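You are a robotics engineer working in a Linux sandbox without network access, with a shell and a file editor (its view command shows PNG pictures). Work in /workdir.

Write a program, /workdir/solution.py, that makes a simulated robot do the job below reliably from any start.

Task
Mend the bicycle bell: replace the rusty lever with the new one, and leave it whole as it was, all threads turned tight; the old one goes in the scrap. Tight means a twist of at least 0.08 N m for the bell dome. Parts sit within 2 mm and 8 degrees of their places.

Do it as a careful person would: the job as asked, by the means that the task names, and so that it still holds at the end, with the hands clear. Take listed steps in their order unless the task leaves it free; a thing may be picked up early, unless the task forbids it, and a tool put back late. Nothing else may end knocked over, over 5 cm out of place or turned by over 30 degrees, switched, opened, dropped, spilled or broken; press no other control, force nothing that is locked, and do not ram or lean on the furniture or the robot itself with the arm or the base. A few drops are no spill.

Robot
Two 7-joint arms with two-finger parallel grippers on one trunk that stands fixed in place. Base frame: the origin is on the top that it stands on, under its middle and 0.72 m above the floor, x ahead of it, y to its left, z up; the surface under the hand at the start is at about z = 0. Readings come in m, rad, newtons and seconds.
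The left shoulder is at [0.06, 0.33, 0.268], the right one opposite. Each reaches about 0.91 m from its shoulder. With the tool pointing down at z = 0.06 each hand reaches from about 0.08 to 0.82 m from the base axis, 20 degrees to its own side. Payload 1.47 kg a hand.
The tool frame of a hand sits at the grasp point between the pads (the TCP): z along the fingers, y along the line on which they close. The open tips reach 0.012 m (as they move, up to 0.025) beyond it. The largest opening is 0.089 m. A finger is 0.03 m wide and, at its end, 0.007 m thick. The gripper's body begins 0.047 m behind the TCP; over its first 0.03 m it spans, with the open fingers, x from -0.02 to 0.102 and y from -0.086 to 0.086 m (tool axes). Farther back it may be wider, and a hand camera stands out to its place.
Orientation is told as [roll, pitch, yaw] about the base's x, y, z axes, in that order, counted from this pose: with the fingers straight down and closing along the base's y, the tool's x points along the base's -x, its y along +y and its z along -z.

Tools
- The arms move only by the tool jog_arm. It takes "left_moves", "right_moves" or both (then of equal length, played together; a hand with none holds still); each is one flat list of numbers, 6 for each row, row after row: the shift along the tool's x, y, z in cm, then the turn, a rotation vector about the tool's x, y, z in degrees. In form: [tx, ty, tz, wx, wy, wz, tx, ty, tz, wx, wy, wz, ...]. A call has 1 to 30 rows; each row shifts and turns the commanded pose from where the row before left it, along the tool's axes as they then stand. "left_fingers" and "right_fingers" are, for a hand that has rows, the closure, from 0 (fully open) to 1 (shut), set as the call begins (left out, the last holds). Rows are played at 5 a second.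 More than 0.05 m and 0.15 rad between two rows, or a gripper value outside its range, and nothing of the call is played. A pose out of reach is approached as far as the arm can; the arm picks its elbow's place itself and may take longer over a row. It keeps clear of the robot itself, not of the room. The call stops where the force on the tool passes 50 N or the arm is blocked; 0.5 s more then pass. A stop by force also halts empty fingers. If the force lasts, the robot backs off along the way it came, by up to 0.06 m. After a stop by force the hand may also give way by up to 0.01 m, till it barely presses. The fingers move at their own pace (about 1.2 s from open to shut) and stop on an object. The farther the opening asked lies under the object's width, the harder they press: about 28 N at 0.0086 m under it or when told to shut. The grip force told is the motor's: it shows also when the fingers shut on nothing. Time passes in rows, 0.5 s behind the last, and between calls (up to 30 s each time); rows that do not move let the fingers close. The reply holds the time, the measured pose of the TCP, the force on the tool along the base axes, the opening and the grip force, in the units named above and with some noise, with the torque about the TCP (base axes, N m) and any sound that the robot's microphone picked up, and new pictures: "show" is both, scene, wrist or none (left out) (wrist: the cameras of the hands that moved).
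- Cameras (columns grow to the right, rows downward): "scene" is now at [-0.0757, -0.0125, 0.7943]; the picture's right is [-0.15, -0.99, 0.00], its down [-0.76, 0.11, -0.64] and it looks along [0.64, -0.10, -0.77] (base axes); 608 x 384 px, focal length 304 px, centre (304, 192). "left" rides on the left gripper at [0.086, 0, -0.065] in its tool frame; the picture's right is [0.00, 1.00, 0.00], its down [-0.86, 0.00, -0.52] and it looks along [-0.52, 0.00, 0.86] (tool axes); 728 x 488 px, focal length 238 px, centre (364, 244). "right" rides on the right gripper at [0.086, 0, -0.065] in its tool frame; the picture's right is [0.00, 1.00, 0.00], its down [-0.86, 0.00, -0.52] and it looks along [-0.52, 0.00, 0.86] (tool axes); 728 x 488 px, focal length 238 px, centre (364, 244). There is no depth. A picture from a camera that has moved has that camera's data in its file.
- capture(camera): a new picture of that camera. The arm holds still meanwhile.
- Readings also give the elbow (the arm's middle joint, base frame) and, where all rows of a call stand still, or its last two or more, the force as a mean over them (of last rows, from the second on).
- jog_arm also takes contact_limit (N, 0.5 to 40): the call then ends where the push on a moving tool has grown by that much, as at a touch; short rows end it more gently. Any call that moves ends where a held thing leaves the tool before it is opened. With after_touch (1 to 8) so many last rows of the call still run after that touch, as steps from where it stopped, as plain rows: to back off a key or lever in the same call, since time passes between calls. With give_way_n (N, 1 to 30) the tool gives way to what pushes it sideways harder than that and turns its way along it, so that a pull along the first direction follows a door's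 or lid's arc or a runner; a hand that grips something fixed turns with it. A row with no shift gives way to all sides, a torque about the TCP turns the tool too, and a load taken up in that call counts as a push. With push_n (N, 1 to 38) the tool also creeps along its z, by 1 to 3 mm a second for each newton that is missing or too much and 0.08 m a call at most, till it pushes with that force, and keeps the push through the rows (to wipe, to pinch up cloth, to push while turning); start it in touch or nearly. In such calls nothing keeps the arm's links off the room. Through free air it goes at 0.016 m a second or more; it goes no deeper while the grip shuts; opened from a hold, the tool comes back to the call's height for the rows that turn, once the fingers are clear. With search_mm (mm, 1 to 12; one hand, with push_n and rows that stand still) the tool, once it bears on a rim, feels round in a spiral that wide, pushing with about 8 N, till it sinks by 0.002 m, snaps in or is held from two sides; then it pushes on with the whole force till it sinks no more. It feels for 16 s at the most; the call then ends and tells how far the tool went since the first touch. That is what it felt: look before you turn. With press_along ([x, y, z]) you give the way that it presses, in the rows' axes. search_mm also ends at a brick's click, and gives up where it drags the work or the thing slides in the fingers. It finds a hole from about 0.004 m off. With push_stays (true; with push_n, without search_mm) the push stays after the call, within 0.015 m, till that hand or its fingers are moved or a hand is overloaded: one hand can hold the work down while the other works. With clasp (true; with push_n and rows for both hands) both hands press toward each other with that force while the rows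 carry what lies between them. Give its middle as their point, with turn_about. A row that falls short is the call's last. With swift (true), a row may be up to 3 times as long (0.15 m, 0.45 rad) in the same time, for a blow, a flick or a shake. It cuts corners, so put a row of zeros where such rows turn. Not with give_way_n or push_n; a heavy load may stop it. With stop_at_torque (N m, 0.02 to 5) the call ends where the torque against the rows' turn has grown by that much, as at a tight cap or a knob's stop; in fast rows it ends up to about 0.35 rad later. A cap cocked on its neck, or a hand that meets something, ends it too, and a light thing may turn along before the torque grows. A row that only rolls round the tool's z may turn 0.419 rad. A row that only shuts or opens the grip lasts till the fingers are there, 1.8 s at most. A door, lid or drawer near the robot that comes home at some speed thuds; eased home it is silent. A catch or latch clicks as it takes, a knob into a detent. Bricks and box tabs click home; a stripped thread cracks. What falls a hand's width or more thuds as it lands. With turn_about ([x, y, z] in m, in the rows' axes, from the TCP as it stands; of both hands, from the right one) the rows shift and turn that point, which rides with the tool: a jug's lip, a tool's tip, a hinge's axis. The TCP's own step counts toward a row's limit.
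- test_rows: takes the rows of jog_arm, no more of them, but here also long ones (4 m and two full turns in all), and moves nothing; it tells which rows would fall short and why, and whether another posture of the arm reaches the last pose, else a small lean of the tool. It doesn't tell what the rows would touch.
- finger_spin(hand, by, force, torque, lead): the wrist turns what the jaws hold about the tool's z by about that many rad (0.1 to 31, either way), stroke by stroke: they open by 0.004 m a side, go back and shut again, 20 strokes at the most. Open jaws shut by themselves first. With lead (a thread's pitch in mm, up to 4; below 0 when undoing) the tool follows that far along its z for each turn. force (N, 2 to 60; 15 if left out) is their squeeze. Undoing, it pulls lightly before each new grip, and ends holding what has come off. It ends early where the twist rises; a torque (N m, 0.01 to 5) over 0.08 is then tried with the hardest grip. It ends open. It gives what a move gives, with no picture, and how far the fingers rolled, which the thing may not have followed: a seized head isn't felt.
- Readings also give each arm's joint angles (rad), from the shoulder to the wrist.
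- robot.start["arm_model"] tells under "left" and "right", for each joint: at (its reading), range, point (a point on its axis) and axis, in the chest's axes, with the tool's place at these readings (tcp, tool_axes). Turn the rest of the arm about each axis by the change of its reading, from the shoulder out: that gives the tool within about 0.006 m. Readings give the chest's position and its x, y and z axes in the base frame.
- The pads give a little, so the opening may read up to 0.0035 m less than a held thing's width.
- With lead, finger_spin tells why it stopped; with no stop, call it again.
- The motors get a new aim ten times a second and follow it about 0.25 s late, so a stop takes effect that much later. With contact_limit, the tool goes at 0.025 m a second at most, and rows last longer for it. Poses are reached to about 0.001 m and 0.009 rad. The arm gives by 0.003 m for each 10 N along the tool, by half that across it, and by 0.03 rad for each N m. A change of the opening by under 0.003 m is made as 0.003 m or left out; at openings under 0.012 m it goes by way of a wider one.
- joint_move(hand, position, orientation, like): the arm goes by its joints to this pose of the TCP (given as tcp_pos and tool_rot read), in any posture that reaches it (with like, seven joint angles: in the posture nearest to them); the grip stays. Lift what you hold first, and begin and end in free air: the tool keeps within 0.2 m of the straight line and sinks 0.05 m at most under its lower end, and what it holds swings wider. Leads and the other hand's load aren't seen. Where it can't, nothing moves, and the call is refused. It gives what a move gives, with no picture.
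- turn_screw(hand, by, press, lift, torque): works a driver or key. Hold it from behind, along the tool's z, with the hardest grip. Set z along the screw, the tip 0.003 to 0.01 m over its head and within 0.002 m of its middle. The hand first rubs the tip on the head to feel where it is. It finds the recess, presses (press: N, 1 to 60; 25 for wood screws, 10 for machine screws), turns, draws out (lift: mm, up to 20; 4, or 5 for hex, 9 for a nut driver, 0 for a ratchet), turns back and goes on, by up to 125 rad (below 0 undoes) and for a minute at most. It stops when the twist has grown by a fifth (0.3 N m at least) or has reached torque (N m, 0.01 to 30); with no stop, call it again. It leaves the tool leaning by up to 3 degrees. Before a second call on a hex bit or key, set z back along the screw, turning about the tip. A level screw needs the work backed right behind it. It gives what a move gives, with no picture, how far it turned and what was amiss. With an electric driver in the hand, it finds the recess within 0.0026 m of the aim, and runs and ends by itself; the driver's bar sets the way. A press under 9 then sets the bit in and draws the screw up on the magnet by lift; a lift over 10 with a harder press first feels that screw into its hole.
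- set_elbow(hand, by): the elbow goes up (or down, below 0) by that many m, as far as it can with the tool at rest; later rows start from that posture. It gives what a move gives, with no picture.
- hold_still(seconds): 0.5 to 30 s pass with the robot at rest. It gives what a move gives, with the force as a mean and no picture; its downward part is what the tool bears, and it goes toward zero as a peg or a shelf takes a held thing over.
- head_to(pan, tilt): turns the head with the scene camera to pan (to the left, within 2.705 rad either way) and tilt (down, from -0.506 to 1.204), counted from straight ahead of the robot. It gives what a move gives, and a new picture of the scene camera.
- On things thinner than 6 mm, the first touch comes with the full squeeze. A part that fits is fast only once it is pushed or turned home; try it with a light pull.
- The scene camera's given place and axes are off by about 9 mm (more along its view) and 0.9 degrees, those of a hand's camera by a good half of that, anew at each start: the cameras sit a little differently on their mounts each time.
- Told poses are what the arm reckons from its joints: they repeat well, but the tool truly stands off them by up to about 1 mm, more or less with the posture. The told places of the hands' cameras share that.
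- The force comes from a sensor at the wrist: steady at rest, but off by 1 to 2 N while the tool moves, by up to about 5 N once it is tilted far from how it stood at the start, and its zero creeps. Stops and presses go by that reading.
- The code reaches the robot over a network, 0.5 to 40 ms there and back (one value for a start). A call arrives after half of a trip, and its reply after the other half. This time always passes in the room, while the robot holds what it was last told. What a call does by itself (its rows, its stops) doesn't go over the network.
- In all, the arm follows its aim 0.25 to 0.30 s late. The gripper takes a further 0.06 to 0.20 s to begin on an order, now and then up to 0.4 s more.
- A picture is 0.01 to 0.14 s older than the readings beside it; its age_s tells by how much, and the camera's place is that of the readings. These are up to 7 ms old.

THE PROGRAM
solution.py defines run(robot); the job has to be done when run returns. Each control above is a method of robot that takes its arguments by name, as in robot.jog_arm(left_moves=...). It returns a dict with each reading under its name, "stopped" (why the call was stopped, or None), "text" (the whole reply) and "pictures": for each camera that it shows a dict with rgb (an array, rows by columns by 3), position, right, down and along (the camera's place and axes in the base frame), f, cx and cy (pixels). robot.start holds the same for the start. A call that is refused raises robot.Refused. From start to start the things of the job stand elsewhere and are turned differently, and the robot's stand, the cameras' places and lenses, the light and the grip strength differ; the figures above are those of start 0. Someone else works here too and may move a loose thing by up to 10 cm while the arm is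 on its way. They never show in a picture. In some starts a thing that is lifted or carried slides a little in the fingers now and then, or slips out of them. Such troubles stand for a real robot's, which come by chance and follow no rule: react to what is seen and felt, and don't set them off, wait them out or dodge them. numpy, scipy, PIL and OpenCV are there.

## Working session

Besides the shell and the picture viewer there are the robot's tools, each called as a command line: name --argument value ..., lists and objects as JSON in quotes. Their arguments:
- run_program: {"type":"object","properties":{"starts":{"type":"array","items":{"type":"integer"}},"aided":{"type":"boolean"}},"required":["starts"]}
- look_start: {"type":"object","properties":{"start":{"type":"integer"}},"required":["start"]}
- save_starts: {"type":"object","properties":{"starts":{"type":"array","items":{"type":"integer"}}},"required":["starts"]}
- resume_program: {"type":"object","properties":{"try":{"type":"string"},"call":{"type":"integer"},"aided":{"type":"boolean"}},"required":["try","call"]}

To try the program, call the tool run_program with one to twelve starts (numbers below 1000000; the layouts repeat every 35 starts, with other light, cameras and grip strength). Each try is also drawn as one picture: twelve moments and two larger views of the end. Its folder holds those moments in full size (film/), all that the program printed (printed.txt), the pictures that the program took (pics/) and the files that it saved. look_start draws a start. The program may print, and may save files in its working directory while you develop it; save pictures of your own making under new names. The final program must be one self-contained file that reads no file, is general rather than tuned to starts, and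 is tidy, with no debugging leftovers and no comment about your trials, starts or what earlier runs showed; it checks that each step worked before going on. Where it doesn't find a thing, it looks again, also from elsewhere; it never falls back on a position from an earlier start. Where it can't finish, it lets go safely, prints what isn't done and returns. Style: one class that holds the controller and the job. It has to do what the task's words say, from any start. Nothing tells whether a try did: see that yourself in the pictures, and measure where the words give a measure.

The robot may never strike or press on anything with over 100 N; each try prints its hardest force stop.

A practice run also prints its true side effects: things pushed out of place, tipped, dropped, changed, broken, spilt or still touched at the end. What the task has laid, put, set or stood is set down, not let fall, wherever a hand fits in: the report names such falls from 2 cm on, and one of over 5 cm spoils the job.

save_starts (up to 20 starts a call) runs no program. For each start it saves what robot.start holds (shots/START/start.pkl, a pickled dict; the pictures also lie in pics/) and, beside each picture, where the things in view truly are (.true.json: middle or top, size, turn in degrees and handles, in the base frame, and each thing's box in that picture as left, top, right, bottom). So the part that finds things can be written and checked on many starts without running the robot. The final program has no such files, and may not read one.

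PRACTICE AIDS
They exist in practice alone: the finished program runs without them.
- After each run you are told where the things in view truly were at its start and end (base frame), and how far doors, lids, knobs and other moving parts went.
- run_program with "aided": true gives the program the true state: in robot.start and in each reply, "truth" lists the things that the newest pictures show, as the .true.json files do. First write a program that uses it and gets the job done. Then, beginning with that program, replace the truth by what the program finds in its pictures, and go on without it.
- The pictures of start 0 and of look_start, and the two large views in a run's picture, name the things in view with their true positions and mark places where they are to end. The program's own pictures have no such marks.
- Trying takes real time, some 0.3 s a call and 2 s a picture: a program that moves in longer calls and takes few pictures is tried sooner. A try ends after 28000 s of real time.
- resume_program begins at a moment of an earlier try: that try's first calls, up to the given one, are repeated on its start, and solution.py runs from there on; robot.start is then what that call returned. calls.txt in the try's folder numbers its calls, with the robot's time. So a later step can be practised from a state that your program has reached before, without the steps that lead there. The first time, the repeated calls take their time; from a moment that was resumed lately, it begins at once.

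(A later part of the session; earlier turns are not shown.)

```bash
cd /workdir; cat src/c_robot.py; cat build.sh; cat dev/x_slip.py
```

```text
# ---------------------------------------------------------------- the table top

CELL = 0.01
CELLS = np.stack(np.meshgrid(np.arange(-0.2, 1.1, CELL), np.arange(-1, 1, CELL), indexing="ij"), -1)


def leaflet_likeness(views, place):
    """How well a pose explains the pictures: the face is pale with red drawings, and hides the table."""
    x, z = np.meshgrid(np.arange(-0.2, 0.21, 0.01), np.arange(0.01, 0.26, 0.01))
    face = apply(place, np.stack([x, -0.097 + 0.57 * z, z], -1))
    pale, red, table = (np.any([shows(view, colour, face) for view in views], 0).mean()
                        for colour in ("cream", "red", "table"))
    return pale * min(red / 0.01, 1) * (1 - table) ** 4


def find_leaflet(views, bare, stand):
    """The pose of the leaflet that faces the stand, by its footprint in the bare table; None if it is not seen."""
    grid = np.stack(np.meshgrid(*[np.arange(-28, 29) * CELL] * 2, indexing="ij"), -1)
    best, found = 0.08, None
    for yaw in np.arange(0, 360, 3) * DEG:
        x, y = np.moveaxis(grid @ turn(z=yaw)[:2, :2], -1, 0)
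        front, depth = np.abs(x) < 0.21, np.abs(y + 0.047) < 0.05
        zones = (front & depth, front & (np.abs(y + 0.112) < 0.015), depth & (np.abs(np.abs(x) - 0.225) < 0.015))
        under, before, beside = (cv2.filter2D(bare.astype(np.float32), -1, zone / zone.sum()) for zone in zones)
        x, y = np.moveaxis((stand[:2, 3] - CELLS) @ turn(z=yaw)[:2, :2], -1, 0)
        scores = (1 - under) ** 2 * before * (0.5 + beside) / 1.5 * (np.abs(x) < -1.5 * y) * (np.hypot(x, y) < 0.6)
        for row, column in np.argwhere((scores == cv2.dilate(scores, np.ones((15, 15)))) & (scores > 0.25)):
            place = shift(*CELLS[row, column], stand[2, 3]) @ turn(z=yaw)
            score = scores[row, column] * leaflet_likeness(views, place)
            if score > best:
                best, found = score, place
    if found is None:
        return None
    fits = [fit(views, SHAPES["leaflet"], found @ at(x), (20, 5, 0, 0, 0, 2), reaches=(20, 10, 5, 3))
            for x in (0, -25, 25)]
    return max(fits, key=lambda result: result[1])[0]


def table_top(bare, stand, points):
    """The bare table round the stand, which glare may split into patches, and the lines round it and some points."""
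    labels = cv2.connectedComponents(cv2.morphologyEx(bare.astype(np.uint8), cv2.MORPH_OPEN, np.ones((3, 3))))[1]
    near = labels[(labels > 0) & (np.linalg.norm(CELLS - stand[:2, 3], axis=-1) < 0.35)]
    patches = np.isin(labels, near) & (np.bincount(labels.ravel())[labels] > 150)
    return patches, ConvexHull(np.vstack([CELLS[patches], stand[:2, 3], points])).equations


def is_littered(view, spot, bodies):
    """Whether a picture shows something on the table round a spot, other than the bodies."""
    grid = np.array([(x, y, 0) for x, y in product(range(-44, 45, 2), repeat=2) if np.hypot(x, y) < 45])
    points = apply(spot, grid * MM)
    pixels = project(view, points)
    hidden = cv2.dilate(paint(view, [*bodies, *view.covers], (0, 0), view.size), np.ones((9, 9)))
    seen = inside(view, pixels)
    column, row = pixels[seen].round().astype(int).T
    return np.sum((hidden[row, column] == 0) & ~shows(view, "table", points[seen])) > 30


# ---------------------------------------------------------------- the robot's shape

HANDS = ("left", "right")
WIDEST = 0.089
FINGER = 15 * MM
UPPER_ARM, FOREARM, WRIST_BACK, WRIST_SIDE = 0.298, 0.351, 0.247, 0.076
PALM = box((-33, 33), (-55, 55), (-58, -45))


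def tip_reach(opening):
    """How far the fingertips stand out beyond the TCP."""
    return np.interp(opening, [0, 0.008, 0.02, 0.04, 0.058, 0.07, WIDEST],
                     [24.6, 25.5, 25.7, 24.6, 21.9, 19.1, 12.6]) * MM


def finger_corners(opening, slack=0.0):
    """The eight corners, in mm and tool axes, of each finger and of its linkage."""
    half, tip, side = opening / 2 / MM - slack, tip_reach(opening) / MM + slack, FINGER / MM + slack
    finger = ((half, half + 7 + 2 * slack, tip), (half, half + 14 + 2 * slack, tip - 45))
    linkage = ((half, half + 22, tip - 45), (0, 55 + 0.7 * half, -70))
    return [[(x, sign * y, z) for x in (-side, side) for inner, outer, z in levels for y in (inner, outer)]
            for levels in (finger, linkage) for sign in (-1, 1)]


def hand_points(opening):
    """Points that fill the fingers, the gripper's body and its camera, in tool axes."""
    body = box((-58, 40), (-70, 70), (-85, -170))
    camera = [(x, y, z) for front, z in ((82, -47), (120, -95)) for x in (-20, front) for y in (-45, 45)]
    return np.concatenate([FILL @ corners for corners in [*finger_corners(opening), body, camera]]) * MM


def arm_points(shoulder, tool):
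    """Points along an arm with its elbow up, from the shoulder to the gripper; None beyond its reach."""
    back = tool[:3, 3] - WRIST_BACK * tool[:3, 2]
    away = (back - shoulder) * [1, 1, 0]
    away -= (away @ tool[:3, 2]) * tool[:3, 2]
    wrist = back - WRIST_SIDE * away / np.linalg.norm(away)
    length = np.linalg.norm(wrist - shoulder)
    if not 0.14 < length < 0.635:
        return None
    along = (wrist - shoulder) / length
    upward = np.array([0, 0, 1]) - along[2] * along
    share = (UPPER_ARM ** 2 + length ** 2 - FOREARM ** 2) / (2 * length)
    elbow = shoulder + share * along + np.sqrt(UPPER_ARM ** 2 - share ** 2) * upward / np.linalg.norm(upward)
    joints = [shoulder, elbow, wrist, back, (back + tool[:3, 3]) / 2]
    return np.concatenate([np.linspace(a, b, 8) for a, b in zip(joints, joints[1:])])


def wrist_stretched(shoulder, tool):
    """Whether the hand leans out so far that it comes in line with the forearm, where the wrist flips over."""
    away = tool[:2, 3] - shoulder[:2]
    radius = np.linalg.norm(away)
    return tool[:2, 2] @ away / radius > np.sin(np.interp(radius, [0.55, 0.8], [33, 47]) * DEG)


def to_polar(shoulder, tool):
    """A tool pose as radius, azimuth and height about a shoulder, twist, roll and pitch.

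    The twist runs from 0 to a full turn, as the last joint does, which cannot pass 0.
    """
    x, y = tool[:2, 3] - shoulder[:2]
    azimuth = np.arctan2(y, x)
    local = turn(z=-azimuth) @ tool @ DOWN
    lean = lean_of(local[:3, 2])
    twist = yaw_of(turn(*-lean) @ local) % (2 * np.pi)
    return np.array([np.hypot(x, y), azimuth, tool[2, 3], twist, *apply(turn(z=-twist), lean)[:2]])


def from_polar(shoulder, radius, azimuth, height, twist, *lean):
    return shift(*shoulder[:2], height) @ turn(z=azimuth) @ shift(radius) @ turn(z=twist) @ turn(*lean) @ DOWN


def sweep(start, end, height, bow):
    """Polar poses in small steps at a height from over one to over another, bowed up and toward an easy reach."""
    change = end - start
    shifts = (np.hypot(change[0], change[1] * max(start[0], end[0])) + 4 * bow) / 0.03
    turns = (abs(change[1] + change[3]) + np.hypot(*change[4:])) / 0.12
    places = np.linspace(start, end, int(max(shifts, turns)) + 2)
    arch = np.sin(np.linspace(0, np.pi, len(places)))
    places[:, 0] += arch * np.clip(0.45 - places[:, 0], -bow, bow)
    places[:, 2] = height + 0.7 * bow * arch
    return places


def outward(lean, twist):
    """The roll and the pitch with which the fingers point away from the shoulder."""
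    return apply(turn(z=-twist), (0, -lean, 0))[:2]


# ---------------------------------------------------------------- the parts of the bell

# seat: its pose in the stand; tips: where the fingertips take it; width: the opening that holds it;
# pin: how high over its seat it meets its pin; period: the turn after which it looks the same, 0 if round;
# pinches: pairs of points by which it can be held.
Part = namedtuple("Part", "seat tips width pin period pinches")

# tool: the tool's pose in the part; width: the opening expected on the part; least: the least that counts as a hold;
# opening, shut: the openings that are asked for to come at the part and to hold it.
Grip = namedtuple("Grip", "tool width least opening shut")

LEVER = Part(PIVOT, at(30, 0, 4.3), 7 * MM, 8 * MM, 360 * DEG,
             [((28, -3.5, 7), (28, 3.5, 7)), ((28, 0, 0), (28, 0, 14)), ((36, 0, 7), (-19.1, 12.4, 1.2))])
PARTS = {"dome": Part(CAP, at(z=2.8), 57 * MM, 6 * MM, 0, [((0, -28.5, 5), (0, 28.5, 5))]),
         "striker": Part(POST, at(-6, 0, 11.3, 180), 10.8 * MM, 24.9 * MM, 180 * DEG,
                         [((0, -5.4, 12), (0, 5.4, 12)), ((-21.9, 0, 14.5), (21.9, 0, 14.5))]),
         "gear": Part(AXLE, at(-4, 0, 4), 19.6 * MM, 10.4 * MM, 0, [((0, -9.8, 7.2), (0, 9.8, 7.2))]),
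         "rusty lever": LEVER,
         "new lever": LEVER}

# The directions in a thing that may point up when it lies at rest.
UP, UNDER = (0, 0, 1), (0, 0, -1)
LEVER_RESTS = [UP, (0, 1, 0), (-0.31, -0.95, 0), (0.29, 0, -0.96), (0, -0.56, -0.83)]
RESTS = {"dome": [UP, UNDER],
         "striker": [UP, UNDER, (0, 1, 0.11), (-0.63, 0, 0.78)],
         "gear": [UP, UNDER, (0.68, 0, 0.73), (1, 0, 0)],
         "rusty lever": LEVER_RESTS,
         "new lever": LEVER_RESTS,
         "tray": [UP]}

DOME_TOP = 96.6 * MM            # over the table
TRAY_FLOOR = 4 * MM
PLAY = 11 * MM                  # by which the fingers open wider than a part
ROOM = {"leaflet": 25 * MM}     # the distance that is kept from a thing, where it is more than usual
ARM_ROOM = 0.07                 # the distance that the middle line of an arm keeps from all things
BACK = shift(z=-0.045)          # from where the tool comes at a loose part
LIFT = 0.035                    # how high a part is carried over where it is to go
HOVER = 0.06                    # how high the tool waits over the bell and the tray
HIGH = 0.33                     # the height that clears everything on the table
STROKE = 45 * DEG               # how far the hand turns to either side as it works the thread
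RESERVE = 5 * DEG               # of the thread, left unused before its hard stop
TIGHT = 0.115                   # N m, safely over the 0.08 that is asked
CAUGHT = 0.2                    # N m, at the end of a stroke that should have run freely
ATTEMPTS = 10                   # for each step of the job


def grip_of(tool, width, firm=True):
    least = width - 3 * MM if firm else 3 * MM
    return Grip(tool, width, least, width + PLAY, max(least - 7 * MM, 0))


def fitting_grips(name):
    """The grips, in a part's axes, with which it goes in and out of the bell; the best first."""
    part, grips = PARTS[name], []
    for yaw, pitch in product((0, np.pi), (0,) if name == "dome" else (0, -6 * DEG, 6 * DEG)):
        tips = part.tips @ turn(z=yaw) @ shift(z=FINGER * abs(np.sin(pitch))) @ DOWN @ turn(y=pitch)
        grips.append(grip_of(tips @ shift(z=-tip_reach(part.width)), part.width))
    return grips


def spins(name):
    """The turns about its axis that leave a part as it is; the smallest first."""
    step = round(PARTS[name].period / DEG) or 30
    return [at(yaw=yaw) for yaw in sorted(range(0, 360, step), key=lambda yaw: abs(wrap(yaw, 360)))]


def turned_like(name, place, other):
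    """Of the poses in which a part looks the same, the one that is turned most like another pose."""
    angle, period = difference(place, other)[5], PARTS[name].period
    return place @ turn(z=angle - (wrap(angle, period) if period else 0))


def gear_end(view, place, side):
    """How far one end of the gear stands out over its wheel, by its dark hole, and how its brightness ripples."""
    lengths, angles = np.meshgrid(np.arange(1.5, 7.5, 0.1), np.arange(0, 360, 5) * DEG, indexing="ij")

    def rings(radius):
        points = np.stack([radius * np.cos(angles), radius * np.sin(angles), 7.25 + side * (1.25 + lengths)], -1)
        pixels = project(view, apply(place, points * MM)).astype(np.float32)
        return cv2.remap(view.rgb, pixels, None, cv2.INTER_CUBIC).mean(2)

    best = (rings(2.8) - rings(1.6)).mean(1).argmax()
    return lengths[best, 0], np.abs(np.fft.rfft(rings(3.9)[best]))[9:11].max() / 36


def gear_is_reversed(views, place):
    """Whether the gear's ends are mixed up in a pose: its pinion is longer than its hub, and has teeth."""
    votes = 0
    for view in views:
        wheel = fit([view], SHAPES["gear"][:1], place, (3, 3, 0, 0, 0, 0))[0]
        sight = apply(inverse(wheel), view.camera[:3, 3])
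        side, slant = np.sign(sight[2]), np.arccos(abs(sight[2]) / np.linalg.norm(sight))
        if slant < 55 * DEG:
            length, ripple = gear_end(view, wheel, side)
            votes += side * np.tanh(np.log(ripple / 3 + 1e-6) + (length - 3.9) / 0.43 * (slant > 20 * DEG))
    return votes > 0


def setting_pitch(name, held, width):
    """The pitch at which the hand sets a part down best, upright and from no height, and how bad that is."""
    pitches = np.arange(-42, 73) * DEG
    ups = np.array([np.sin(pitches), 0 * pitches, -np.cos(pitches)])
    tilts = np.arccos(np.clip(held[:3, 2] @ ups, -1, 1))
    falls = (apply(held, corners_of(SHAPES[name])) @ ups).min(0) - (hand_points(width) @ ups).min(0)
    costs = (tilts + 0.1 * np.abs(pitches)) / DEG + (np.maximum(falls, 0) / (6 * MM)) ** 2
    return pitches[costs.argmin()], costs.min()


def pinch_grips(name, place, ends):
    """Cost, tool pose and width of each grip on two points of a part that keeps off the rest of it and the ground."""
    x, y, z = ends[1] - ends[0]
    width, corners = np.hypot(x, y), apply(place, corners_of(SHAPES[name]))
    if abs(z) > 0.4 * width:
        return
    tip, hand = tip_reach(width), hand_points(width)
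    for side, pitch, aside in product((1, -1), (0, 15, -15, 30, -30, -42, 45, 58, 68), (0, 4, -4, 8, -8, 11, -11)):
        tool = pose(ends.mean(0)) @ turn(z=np.arctan2(-side * x, side * y)) @ DOWN @ turn(y=pitch * DEG)
        tool = tool @ shift(aside * MM, 0, -tip)
        across, _, along = apply(inverse(tool), ends).T
        room = (apply(tool, hand)[:, 2].min() - corners[:, 2].min() - 0.8 * MM) / np.cos(pitch * DEG)
        hold = min(5 * MM, tip + room - along.max())
        tool = tool @ shift(z=along.max() + hold - tip)
        x_off, y_off, depth = apply(inverse(tool), corners).T
        in_the_way = (np.abs(x_off) < FINGER + MM) & (np.abs(y_off) > width / 2 + 2 * MM) & (depth < tip + MM)
        if hold > 1.8 * MM and np.abs(across).max() < 12 * MM and not in_the_way.any():
            cost = setting_pitch(name, inverse(tool) @ place, width)[1] - 2 * hold / MM
            yield cost + 0.1 * abs(pitch) + 0.2 * abs(aside), inverse(place) @ tool, width


def span_of(corners, direction):
    """Where two faces that close along a level direction meet a body, as points straight across from each other."""
    along = corners @ direction
    middle = np.mean([corners[np.abs(along - end) < 0.5 * MM].mean(0) for end in (along.min(), along.max())], 0)
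    return middle + np.outer((-0.5, 0.5), direction) * np.ptp(along)


def loose_grips(name, place):
    """The grips, in a part's axes, that take it however it lies.

    Those come first that can set it down most upright, and those last that just close on its outermost points.
    """
    lean, corners = lean_of(place[2, :3]), apply(place, corners_of(SHAPES[name]))
    facing = place @ turn(z=np.arctan2(-lean[0], lean[1]) * (PARTS[name].period == 0))
    firm = [apply(facing @ spin, np.array(ends) * MM)
            for spin in spins(name) if spin[0, 0] > -0.1 for ends in PARTS[name].pinches]
    rough = [span_of(corners, at(yaw=yaw)[:3, 0]) for yaw in range(0, 180, 20)]
    for pinches in (firm, rough):
        rated = sorted((grip for ends in pinches for grip in pinch_grips(name, place, ends)), key=lambda grip: grip[0])
        yield from (grip_of(tool, width, pinches is firm) for _, tool, width in rated)


def presses(name, place):
    """Tool poses with the shut fingertips on the top of some piece of a part; the most upright first."""
    pieces = [apply(place, piece.corners) for piece in SHAPES[name]]
    tops = np.unique([piece[piece[:, 2] > piece[:, 2].max() - MM].mean(0).round(3) for piece in pieces], axis=0)
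    tip = np.array(box((-10, 10), (-4, 4), (0,))) * MM + [0, 0, tip_reach(0)]
    for lean, heading, yaw in product((0, 15, 30, 45, 60), range(0, 360, 30), range(0, 360, 30)):
        tool = at(yaw=heading) @ turn(y=lean * DEG) @ at(yaw=yaw) @ DOWN
        corners = apply(tool, tip)
        lowest = corners[corners[:, 2] < corners[:, 2].min() + MM].mean(0)
        if lean or not heading:
            yield from (pose(top - lowest) @ tool for top in sorted(tops, key=lambda top: -top[2]))
#!/bin/sh
cd /workdir; cat src/a_geometry.py src/b_vision.py src/c_robot.py src/d_job.py > solution.py
[ "$1" = dev ] && cat dev/debug.py >> solution.py
[ -n "$2" ] && cat "$2" >> solution.py
python3 -m pyflakes solution.py 2>/dev/null; python3 -c "import ast;ast.parse(open('solution.py').read())"; wc -l solution.py

# ---- dev: make the hand lose its load at some random moments
F = SimpleNamespace(rng=None, plan={}, count={})
_follow = BellMender.follow
def follow(self, path, opening):
    if F.rng is None:
        F.rng = np.random.default_rng(int(self.robot.start['pictures']['scene']['rgb'].astype('int64').sum()) + SEED)
        carries = [('dome', 0), ('striker', 0), ('gear', 0), ('rusty lever', 0), ('new lever', 0), ('gear', 1), ('striker', 1), ('dome', 1)]
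        F.plan = {carries[i] for i in F.rng.choice(8, DROPS, replace=False)}; log('PLAN', F.plan)
    key = (self.load, int(self.load != 'new lever' and 'new lever' in self.seated))
    if self.load and key in F.plan:
        F.plan.discard(key); k = int(F.rng.integers(1, len(path))) if len(path) > 1 else 1
        _follow(self, path[:k], opening)
        name, self.load = self.load, None
        log('INJECT', name, P(self.tool() @ self.held)); print('INJECT', name)
        self.jog(self.rows(path[k:k + 2] or [self.tool()]), opening=self.grip.opening + .005)
        self.stay(2); self.load = name
        self.stay(opening=self.grip.shut)
    _follow(self, path, opening)
BellMender.follow = follow
SEED, DROPS = 7, 3
```

```bash
cd /workdir; cat src/a_geometry.py | sed -n 1,227p
```

```text
"""Mends a bicycle bell: opens it, swaps the rusty lever for the new one and closes it tight again.

The things are known by their shapes and found by fitting these to the pictures. Poses are 4 x 4
matrices in the base frame; lengths are in m, but shapes and grips are written down in mm.
"""
from collections import namedtuple
from itertools import product
from types import SimpleNamespace

import cv2
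import numpy as np
from scipy.spatial import ConvexHull
from scipy.spatial.transform import Rotation

MM = 0.001
DEG = np.pi / 180


# ---------------------------------------------------------------- poses

def pose(position=(0, 0, 0), rotation=None):
    matrix = np.eye(4)
    matrix[:3, 3] = position
    if rotation is not None:
        matrix[:3, :3] = rotation
    return matrix


def shift(x=0.0, y=0.0, z=0.0):
    return pose((x, y, z))


def turn(x=0.0, y=0.0, z=0.0):
    return pose(rotation=Rotation.from_rotvec([x, y, z]).as_matrix())


def at(x=0.0, y=0.0, z=0.0, yaw=0.0):
    """An upright pose from mm and degrees."""
    return shift(x * MM, y * MM, z * MM) @ turn(z=yaw * DEG)


def nudge(numbers):
    """A pose from a shift and a rotation vector."""
    return shift(*numbers[:3]) @ turn(*numbers[3:6])


def inverse(matrix):
    return np.linalg.inv(matrix)


def apply(matrix, points):
    return np.asarray(points) @ matrix[:3, :3].T + matrix[:3, 3]


def difference(a, b):
    """The shift and the rotation vector, in the axes of pose a, that lead to pose b."""
    step = inverse(a) @ b
    return np.append(step[:3, 3], Rotation.from_matrix(step[:3, :3]).as_rotvec())


def distance(a, b):
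    """How far two poses are apart, seen from above."""
    return np.linalg.norm(a[:2, 3] - b[:2, 3])


def yaw_of(matrix):
    return np.arctan2(matrix[1, 0], matrix[0, 0])


def tilt_of(matrix):
    return np.arccos(np.clip(matrix[2, 2], -1, 1))


def lean_of(axis):
    """The shortest turn from straight up to a unit vector, as a rotation vector."""
    heading = np.arctan2(axis[1], axis[0])
    return np.arccos(np.clip(axis[2], -1, 1)) * np.array([-np.sin(heading), np.cos(heading), 0])


def wrap(angle, period=2 * np.pi):
    return (angle + period / 2) % period - period / 2


def line(start, end, step, angle=0.14):
    """Poses along the straight way between two poses, without the first."""
    way = difference(start, end)
    count = int(np.ceil(max(np.linalg.norm(way[:3]) / step, np.linalg.norm(way[3:]) / angle, 1e-6)))
    return [start @ nudge(way * k / count) for k in range(1, count + 1)]


DOWN = turn(y=np.pi)


# ---------------------------------------------------------------- shapes

Solid = namedtuple("Solid", "colour corners planes")


def solid(colour, corners, place=np.eye(4)):
    """A convex piece of one colour."""
    corners = apply(place, np.array(corners, float) * MM)
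    return Solid(colour, corners, np.unique(ConvexHull(corners).equations.round(7), axis=0))


def box(xs, ys, zs):
    return list(product(xs, ys, zs))


# Applied to the eight corners of a box, this gives points all over it.
FILL = np.array([np.prod(box((1 - a, a), (1 - b, b), (1 - c, c)), axis=1)
                 for a, b, c in product(np.linspace(0, 1, 6), repeat=3)])


def block(xs, ys, zs, bevel):
    """Corners of a box with bevelled edges."""
    inner = [(low + bevel, high - bevel) for low, high in (xs, ys, zs)]
    return box(xs, inner[1], inner[2]) + box(inner[0], ys, inner[2]) + box(inner[0], inner[1], zs)


def lathe(profile, x=0.0, y=0.0):
    """Corners of a body of revolution about an upright axis, from (radius, height) pairs."""
    angles = np.linspace(0, 2 * np.pi, 36 if profile[0][0] > 8 else 20, endpoint=False)
    return [(x + r * np.cos(a), y + r * np.sin(a), z) for r, z in profile for a in angles]


def disc(radius, bottom, top, x=0.0, y=0.0):
    return lathe([(radius, bottom), (radius, top)], x, y)


def rod(radius, start, end, height):
    """Corners of a level cylinder along x."""
    return [(z, y, x + height) for x, y, z in disc(radius, start, end)]


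def corners_of(solids):
    return np.concatenate([piece.corners for piece in solids])


def middle_of(solids, place):
    """Upright axes in the middle of a body."""
    corners = apply(place, corners_of(solids))
    return pose((corners.min(0) + corners.max(0)) / 2)


def bottom_of(solids, place):
    return apply(place, corners_of(solids))[:, 2].min()


def stances(solids, up, level, step=15):
    """The poses, turned by so many degrees each, in which a body rests on a level with one of its directions up."""
    rest = turn(*-lean_of(np.divide(up, np.linalg.norm(up))))
    return [shift(z=level - bottom_of(solids, rest)) @ at(yaw=yaw) @ rest for yaw in range(0, 360, step)]


def entry(piece, origin, rays):
    """How far along each ray a solid begins; infinite where the ray misses it."""
    height = piece.planes[:, :3] @ origin + piece.planes[:, 3]
    slope = rays @ piece.planes[:, :3].T
    reach = -height / np.where(np.abs(slope) < 1e-12, 1e-12, slope)
    near = np.where(slope < 0, reach, 0).max(1)
    far = np.where(slope >= 0, reach, np.inf).min(1)
    return np.where(near < far, near, np.inf)


def gap(points, solids, place, far=0.1):
    """A lower bound of the distance between some points and a body, told up to far."""
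    local, least = apply(inverse(place), points), far
    for piece in solids:
        near = ((local > piece.corners.min(0) - far) & (local < piece.corners.max(0) + far)).all(1)
        least = (local[near] @ piece.planes[:, :3].T + piece.planes[:, 3]).max(1).min(initial=least)
    return least


def lever(pad, top, sides):
    """A lever about its pivot, with the thumb pad along x. Its top may look unlike its sides."""
    pieces = [solid(pad, block((18.2, 36), (-3.45, 3.45), (0, 14), 1.25))]
    for colour, arm, hub in ((sides, (0, 2.45), (0, 6.05)), (top, (2.45, 2.5), (6.05, 6.1))):
        pieces += [solid(colour, disc(4.95, *hub)), solid(colour, box((0, 20), (-3.5, 3.5), arm)),
                   solid(colour, box((0,), (-3, 3), arm) + box((22.3,), (-4.7, 4.7), arm), at(yaw=135))]
    return pieces + [solid("steel", disc(2.1, 6.1, 6.15))]


def pin(height, place):
    return solid("chrome", lathe([(2, 0), (2, height - 1), (1.1, height)]), place)


# The places of the parts in the stand.
POST, PIVOT, AXLE = at(z=66), at(-9.06, -17.13, 66, -110), at(15.28, -3.18, 66, 164)
CAP = at(z=71.3, yaw=-110)
HUNG = at(6, 0, 64.7) @ turn(y=65 * DEG)        # a dropped dome that has caught on the post by its rim

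DOME = lathe([(29, 0), (29, 10), (27.5, 13.9), (22, 20.5), (12, 24.8), (2, 25.3)])
RACK = [solid("red", box((-68, 68), (-34, 34), (0, 5.8))),
        solid("red", box((-63.5, -48.7), (-16.6, 16.6), (3, 53.8))),
        solid("red", box((48.7, 63.5), (-16.6, 16.6), (3, 53.8))),
        solid("steel", rod(11.1, -81, 64, 38.7)),
        solid("black", rod(15, 64, 150, 38.7))]
BASE = [solid("steel", disc(28.25, -0.5, 0), POST),
        solid("steel", box((0, 22.9), (-10.4, 10.4), (-0.5, 0)), PIVOT),
        pin(25.1, POST), pin(8, PIVOT), pin(10.4, AXLE)]
TRAY_WALLS = [box((55,), (-43, 43), (0, 24)) + box((52,), (-48, 48), (0, 24)),
              box((-48, 48), (50,), (0, 24)) + box((-53, 53), (47,), (0, 24))]

# The first solid of each thing has the colour by which it is looked for.
SHAPES = {
    "stand": RACK + BASE,
    "bell": [solid("gold", DOME, CAP), *RACK, *BASE],
    "dome": [solid("gold", DOME)],
    "striker": [solid("black", box((-21.9, 21.9), (-4.95, 4.95), (13.6, 16.4))),
                solid("gold", disc(5.6, 16.7, 18.35, 16.1)),
                solid("gold", disc(5.6, 16.7, 18.35, -16.1)),
                solid("black", disc(5.6, 13.6, 17.3)),
                solid("hole", disc(2.1, 17.3, 17.35)),
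                solid("black", disc(4.9, 0, 13.6))],
    "gear": [solid("cream", disc(10.6, 6, 8.5)),
             solid("cream", disc(4.45, 0, 12.1)),
             solid("hole", disc(2.1, 12.1, 12.15)),
             solid("hole", disc(2.1, -0.05, 0))],
    "rusty lever": lever("rust", "rust", "rust"),
    "new lever": lever("blue", "chrome", "steel"),
    "tray": [solid("gold", box((-55, 55), (-43, 43), (0, 4)) + box((-48, 48), (-50, 50), (0, 4))),
             *(solid("gold", wall, at(yaw=yaw)) for wall, yaw in product(TRAY_WALLS, (0, 180)))],
    "leaflet": [solid("cream", FILL @ (box((-210, 210), (-97, 97), (4,)) + box((-210, 210), (55, 65), (265,))))],
}

# Room that is kept round the thin post, which could pass between the points that stand for the hand.
GUARD = [solid("steel", disc(10, 66, 91))]
```

```bash
cd /workdir; ls; ls -d runs/* 2>/dev/null | tail -15; cat dev/hl.sh dev/lg.sh; cat dev/debug.py; cat dev/x_drag.py; cat dev/verdict.py
```

```text
build.sh
dev
pics
runs
shots
solution.py
src
src_before_drag
src_before_glare
start0
view
runs/065_start1031
runs/065_start1032
runs/065_start1033
runs/066_start1034
runs/066_start1035
runs/066_start1036
runs/066_start1037
runs/066_start1038
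runs/066_start1039
runs/066_start1040
runs/066_start1041
runs/066_start1043
runs/066_start1044
runs/066_start1045
runs/066_start1046
#!/bin/sh
# hl.sh RUNDIR FROM TO [WIDTH] : high-level log (search / righting)
awk -v a=$2 -v b=$3 '$1>=a && $1<=b' /workdir/runs/$1/log.txt | grep -E "INJECT|RAISE|clues|recognise|is at|FETCH|slid by|LITTER|MOVED|CRASH|END|grip is|set with" | grep -v "MOVED leaflet.*-135\|RAISE \(take\|set_aside\|install\|scrap\|screw_down\|lay_down\|pick\|fetch\) " | sed -E "s/  */ /g; s/^ ?([0-9]+) [0-9.]+/\1/; s/\.[0-9]\b//g; s/, /,/g" | cut -c1-${4:-150}
#!/bin/sh
# lg.sh RUNDIR FROM TO [WIDTH] : condensed log
awk -v a=$2 -v b=$3 '$1>=a && $1<=b' /workdir/runs/$1/log.txt | grep -v 'MOVED leaflet.*-135' | sed -E "s/right joints allow[^]]*\]//; s/  */ /g; s/(right|left)_fingers/f/; s/contact_limit/cl/; s/stop_at_torque/sat/; s/ jog_a//; s/'//g; s/stopped in row/STOP/; s/\((right|left) hand\)//; s/: F changed by as much.*got//; s/ el -?[0-9]+ / /; s/\[ /[/; s/ \]/]/" | cut -c1-${4:-170}


# ======== dev only
import pickle, time, traceback, functools
LOG = open('log.txt', 'w', buffering=1)
G = SimpleNamespace(truth={}, n=0, calls=0, depth=0, me=None, t=0, quiet=False)
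CAP_CALLS = 1300
class Cap(BaseException): pass
def log(*a): print('%4d %6.1f' % (G.calls, G.t), ' ' * G.depth, *a, file=LOG)
def P(m):
    if m is None: return 'None'
    r = Rotation.from_matrix(m[:3, :3]); tilt = np.degrees(np.arccos(np.clip(abs(m[2, 2]), -1, 1)))
    return '(%.1f %.1f %.1f y%.1f t%.1f)' % (*(m[:3, 3] * 1000), np.degrees(yaw_of(m if m[2, 2] > 0 else m @ DOWN)), tilt)
def N(v): return '[' + ' '.join('%.1f' % x for x in np.array(v) * np.repeat([1000, 1 / DEG], 3)) + ']'
TN = {'dome': 'bell dome', 'gear': 'double gear', 'tray': 'scrap', 'stand': 'bell dome'}
def TR(name):
    t = G.truth.get(TN.get(name, name))
    return '' if t is None else 'TRUE %s y%s t%s' % (t.get('centre'), t['yaw'], t.get('tilt'))
def ELB(o, h):
    a = arm_points(G.me.shoulders[h], pose(o[h + '_tcp_pos'], Rotation.from_euler('xyz', o[h + '_tool_rot']).as_matrix()) @ DOWN)
    return -1 if a is None else 1000 * np.linalg.norm(a[7] - o[h + '_elbow'])
class Spy:
    def __init__(s, r): s.r = r; s.start = r.start; s.Refused = r.Refused; s.note(r.start)
    def note(s, o):
        for t in (o.get('truth') or []) if not isinstance(o.get('truth'), dict) else o['truth'].get('things', []): s.one(t)
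    def one(s, t):
        n = t['name']
        if n == 'leaflet' and t['yaw'] == 180 or 'centre' not in t: return
        o = G.truth.get(n); G.truth[n] = t; m = G.me
        if o and m and n != TN.get(m.load, m.load):
            d = np.linalg.norm(np.subtract(o['centre'], t['centre'])); a = abs(wrap(o['yaw'] - t['yaw'], 360))
            if (d > .0025 or a > 2.5 or abs(o['tilt'] - t['tilt']) > 3) and not (n == 'bell dome' and d < .004): log('  MOVED', n, o['centre'], o['yaw'], o['tilt'], '->', t['centre'], t['yaw'], t['tilt'])
    def __getattr__(s, k):
        def f(**a):
            G.calls += 1
            if G.calls > CAP_CALLS: raise Cap('too many calls')
            try: o = getattr(s.r, k)(**a)
            except s.r.Refused as e: log('REFUSED', k, e); raise
            s.note(o); G.t = o.get('time', G.t); h = G.me.hand
            if k == 'test_rows':
                if 'every row is in reach' not in o['text']: log('  ~', o['text'][:200].replace('\n', ' '))
            elif k not in ('capture', 'head_to'):
                extra = [x.replace('the force on the tool', 'F') for x in o['text'].split('\n') if not x.startswith(('left', 'right', 'time', 'chest', 'head'))]
                n = len(a.get(h + '_moves', [])) // 6
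                log('  .', h[0], k[:5], n, {x: (round(y, 2) if isinstance(y, float) else y) for x, y in a.items() if not x.endswith('moves') and x not in ('press_along', 'like', 'position', 'orientation', 'hand')} or '',
                    P(pose(o[h + '_tcp_pos'], Rotation.from_euler('xyz', o[h + '_tool_rot']).as_matrix())), 'F', np.round(o[h + '_ft_force'], 1), 'Tz', o[h + '_ft_torque'][2], 'w%.1f' % (o[h + '_grip_width'] * 1000), 'el %.0f' % ELB(o, h), (' '.join(extra))[:230], TR(G.me.load) if G.me.load else '')
            return o
        return f
_fit = fit
NOM = pose((.086, 0, -.065), Rotation.from_matrix(np.array([[0, 1, 0], [-.857, 0, -.515], [-.515, 0, .857]]).T).as_matrix())
def fit(views, solids, place, spread, *a, **k):
    o = _fit(views, solids, place, spread, *a, **k); mount = k.get('mount')
    if len(views) == 1 and any(solids is SHAPES[n] for n in ('bell', 'stand')) or G.quiet: return o
    name = [n for n, s in SHAPES.items() if s is solids] or ['base']
    log('  fit', name[0], 'v%d' % getattr(views[-1], 'n', -1), 'share %.2f' % o[1], P(o[0]), 'moved', N(difference(place, o[0])), '' if mount is None else 'mount ' + N(difference(NOM, o[2])), TR(name[0]))
    return o
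_recognise = recognise
def recognise(views, solids, *a, **k):
    G.quiet = True
    try: o = _recognise(views, solids, *a, **k)
    finally: G.quiet = False
    log('  recognise', [v.n for v in views], '%.2f' % o[0], P(o[1])); return o
_clues = BellMender.clues
def clues(self, name, *a):
    o = _clues(self, name, *a); u = []
    for c in o:
        if all(distance(c[1], x[1]) > .04 for x in u): u.append(c)
    log('  clues', name, *['%.2f%s' % (c[0], P(c[1])) for c in u[:3]], TR(name)); return o
BellMender.clues = clues
_litter = is_littered
def is_littered(*a):
    o = _litter(*a)
    if o: log('  LITTERED')
    return o
_look = BellMender.look
def look(self):
    v = _look(self); v.n = G.n; G.n += 1
    cv2.imwrite('v%03d.jpg' % v.n, v.rgb[..., ::-1].astype("uint8"), [cv2.IMWRITE_JPEG_QUALITY, 97, cv2.IMWRITE_JPEG_SAMPLING_FACTOR, cv2.IMWRITE_JPEG_SAMPLING_FACTOR_444])
    pickle.dump(dict(carrier=v.carrier, mount=self.mounts[self.hand], elbow=self.state[self.hand + '_elbow'], camera=v.camera, focal=v.focal, centre=v.centre, tool=self.tool(), width=self.width(), places=dict(self.places), load=self.load, held=self.held, truth=dict(G.truth), level=self.level, hand=self.hand, seated=set(self.seated)), open('v%03d.pkl' % v.n, 'wb'))
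    pickle.dump({k: x for k, x in self.__dict__.items() if k not in ('robot', 'state', 'grip')} | {'grip': self.grip and tuple(self.grip), 'state': {k: x for k, x in self.state.items() if k not in ('pictures', 'truth')}}, open('m%04d.pkl' % G.calls, 'wb'))
    log('  look v%d' % v.n); return v
BellMender.look = look
def traced(name):
    f = getattr(BellMender, name)
    @functools.wraps(f)
    def g(self, *a, **k):
        log(name.upper(), *[x for x in a if isinstance(x, (str, float, int))]); G.depth += 1
        try:
            h0 = self.held
            o = f(self, *a, **k)
            if name == 'has_slid' and o: log('slid by', N(difference(h0, self.held)), TR(self.load))
            if name == 'inspect' and o: log('is at', P(self.places[a[0]]), 'tilt %.0f' % (tilt_of(self.places[a[0]]) / DEG), 'mid', P(middle_of(SHAPES[a[0]], self.places[a[0]])), a[0] in self.seated, TR(a[0]))
            if isinstance(o, (bool, float, np.bool_, np.floating)): log('->', name, o)
            if name == 'survey':
                for n, p in self.places.items(): log('place', n, P(p), TR(n))
            if name == 'slip_on': log('seat error', N(difference(a[1], self.tool() @ self.held)))
            if name == 'measure_load': log('held vs grip', N(difference(inverse(self.grip.tool), self.held)))
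            return o
        except RuntimeError as e: log('RAISE', name, e); raise
        except Exception as e: log('BUG', name, traceback.format_exc(limit=-2)); print('BUG', name, repr(e)); raise
        finally: G.depth -= 1
    setattr(BellMender, name, g)
for _n in 'survey find_bell use feel_dome locate search inspect confirm has_slid measure_load close_on let_go pick lay_down tip_over reach_spot reach_tray drag fetch take reach_seat unscrew screw_on tighten slip_on install straighten set_aside scrap screw_down recover give_up look_with_head'.split():
    if hasattr(BellMender, _n): traced(_n)
_init = BellMender.__init__
def init(self, robot): G.me = self; _init(self, robot)
BellMender.__init__ = init
_run = run
def run(robot):
    t0 = time.time()
    try: _run(Spy(robot))
    except (Exception, Cap) as e: log('CRASH', traceback.format_exc()); print('CRASH', repr(e))
    log('END real %.0f s cpu %.0f' % (time.time() - t0, time.process_time()))

def restored(robot, run, call):
    r = Spy(robot); d = pickle.load(open('/workdir/runs/%s/m%04d.pkl' % (run, call), 'rb'))
    m = BellMender.__new__(BellMender); G.me = m; m.__dict__.update(d); m.robot = r; m.grip = d['grip'] and Grip(*d['grip']); G.calls = call
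    return m

import sys as _sys
COV = set()
def _line(frame, event, arg):
    if event == 'line': COV.add(frame.f_lineno)
    return _line
_run2 = run
def run(robot):
    _sys.settrace(lambda frame, event, arg: _line if frame.f_code.co_filename.endswith('solution.py') and frame.f_code.co_firstlineno > 500 and frame.f_code.co_name[0] != '<' else None)
    try: _run2(robot)
    finally: _sys.settrace(None); pickle.dump(COV, open('cov.pkl', 'wb'))

def _run(robot):
    S = pickle.load(open('/workdir/dev/S.pkl', 'rb')); p = np.array(robot.start['right_tcp_pos']) + robot.start['left_tcp_pos']
    for run, call, name in [('053_start235',250,'rusty lever'),('053_start239',404,'gear'),('053_start240',161,'striker'),('053_start251',404,'gear')]:
        m = restored(robot.r, run, call)
        if np.linalg.norm(np.array(m.state['right_tcp_pos']) + m.state['left_tcp_pos'] - p) < .003: break
    m.state = robot.start; m.lost = {}; m.places[name] = S[run]; m.misses = []
    print(run, m.persist(m.take, name), TR(name))
import sys,glob,pickle,re,numpy as np
w=lambda a,p:(a+p/2)%p-p/2
for d in sorted(sum((glob.glob('/workdir/runs/%s_start*'%r) for r in sys.argv[1:]),[]),key=lambda d:(d.split('/')[-1][:3],int(d.split('start')[1]))):
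    fs=sorted(glob.glob(d+'/v[0-9][0-9][0-9].pkl'))
    if not fs: continue
    first={}
    for f in fs:
        k=pickle.load(open(f,'rb'))
        for n,t in k['truth'].items(): first.setdefault(n,t)
    last=k['truth']; out=[]; bad=False
    for n,m,p in (('new lever','rusty lever',360),('double gear','double gear',360),('striker','striker',180),('bell dome','bell dome',360)):
        if n not in last or m not in first: out.append(n[:4]+' ?'); bad=True; continue
        e=np.linalg.norm(np.subtract(last[n]['centre'],first[m]['centre']))*1000; a=w(last[n]['yaw']-first[m]['yaw'],p); t=last[n]['tilt']
        out.append('%s %.0fmm y%+.0f t%d'%(n.split()[-1][:3],e,a,t)); bad|=e>2.1 or t>4 or (abs(a)>6 and n in('new lever','striker'))
    L=open(d+'/log.txt').read().strip().split('\n')
    mis=[l[8:].strip('.\n') for l in open(d+'/printed.txt') if l.startswith(('Mishap','Not done','CRASH'))]
    s=int(d.split('start')[1])
    print(d.split('/')[-1],'L%d'%(s%35),'BAD' if bad else 'ok ',L[-1].split()[0],' | '.join(out) if bad or '-v' in sys.argv else out[1].split()[2],'; '.join(mis)[:200])
```

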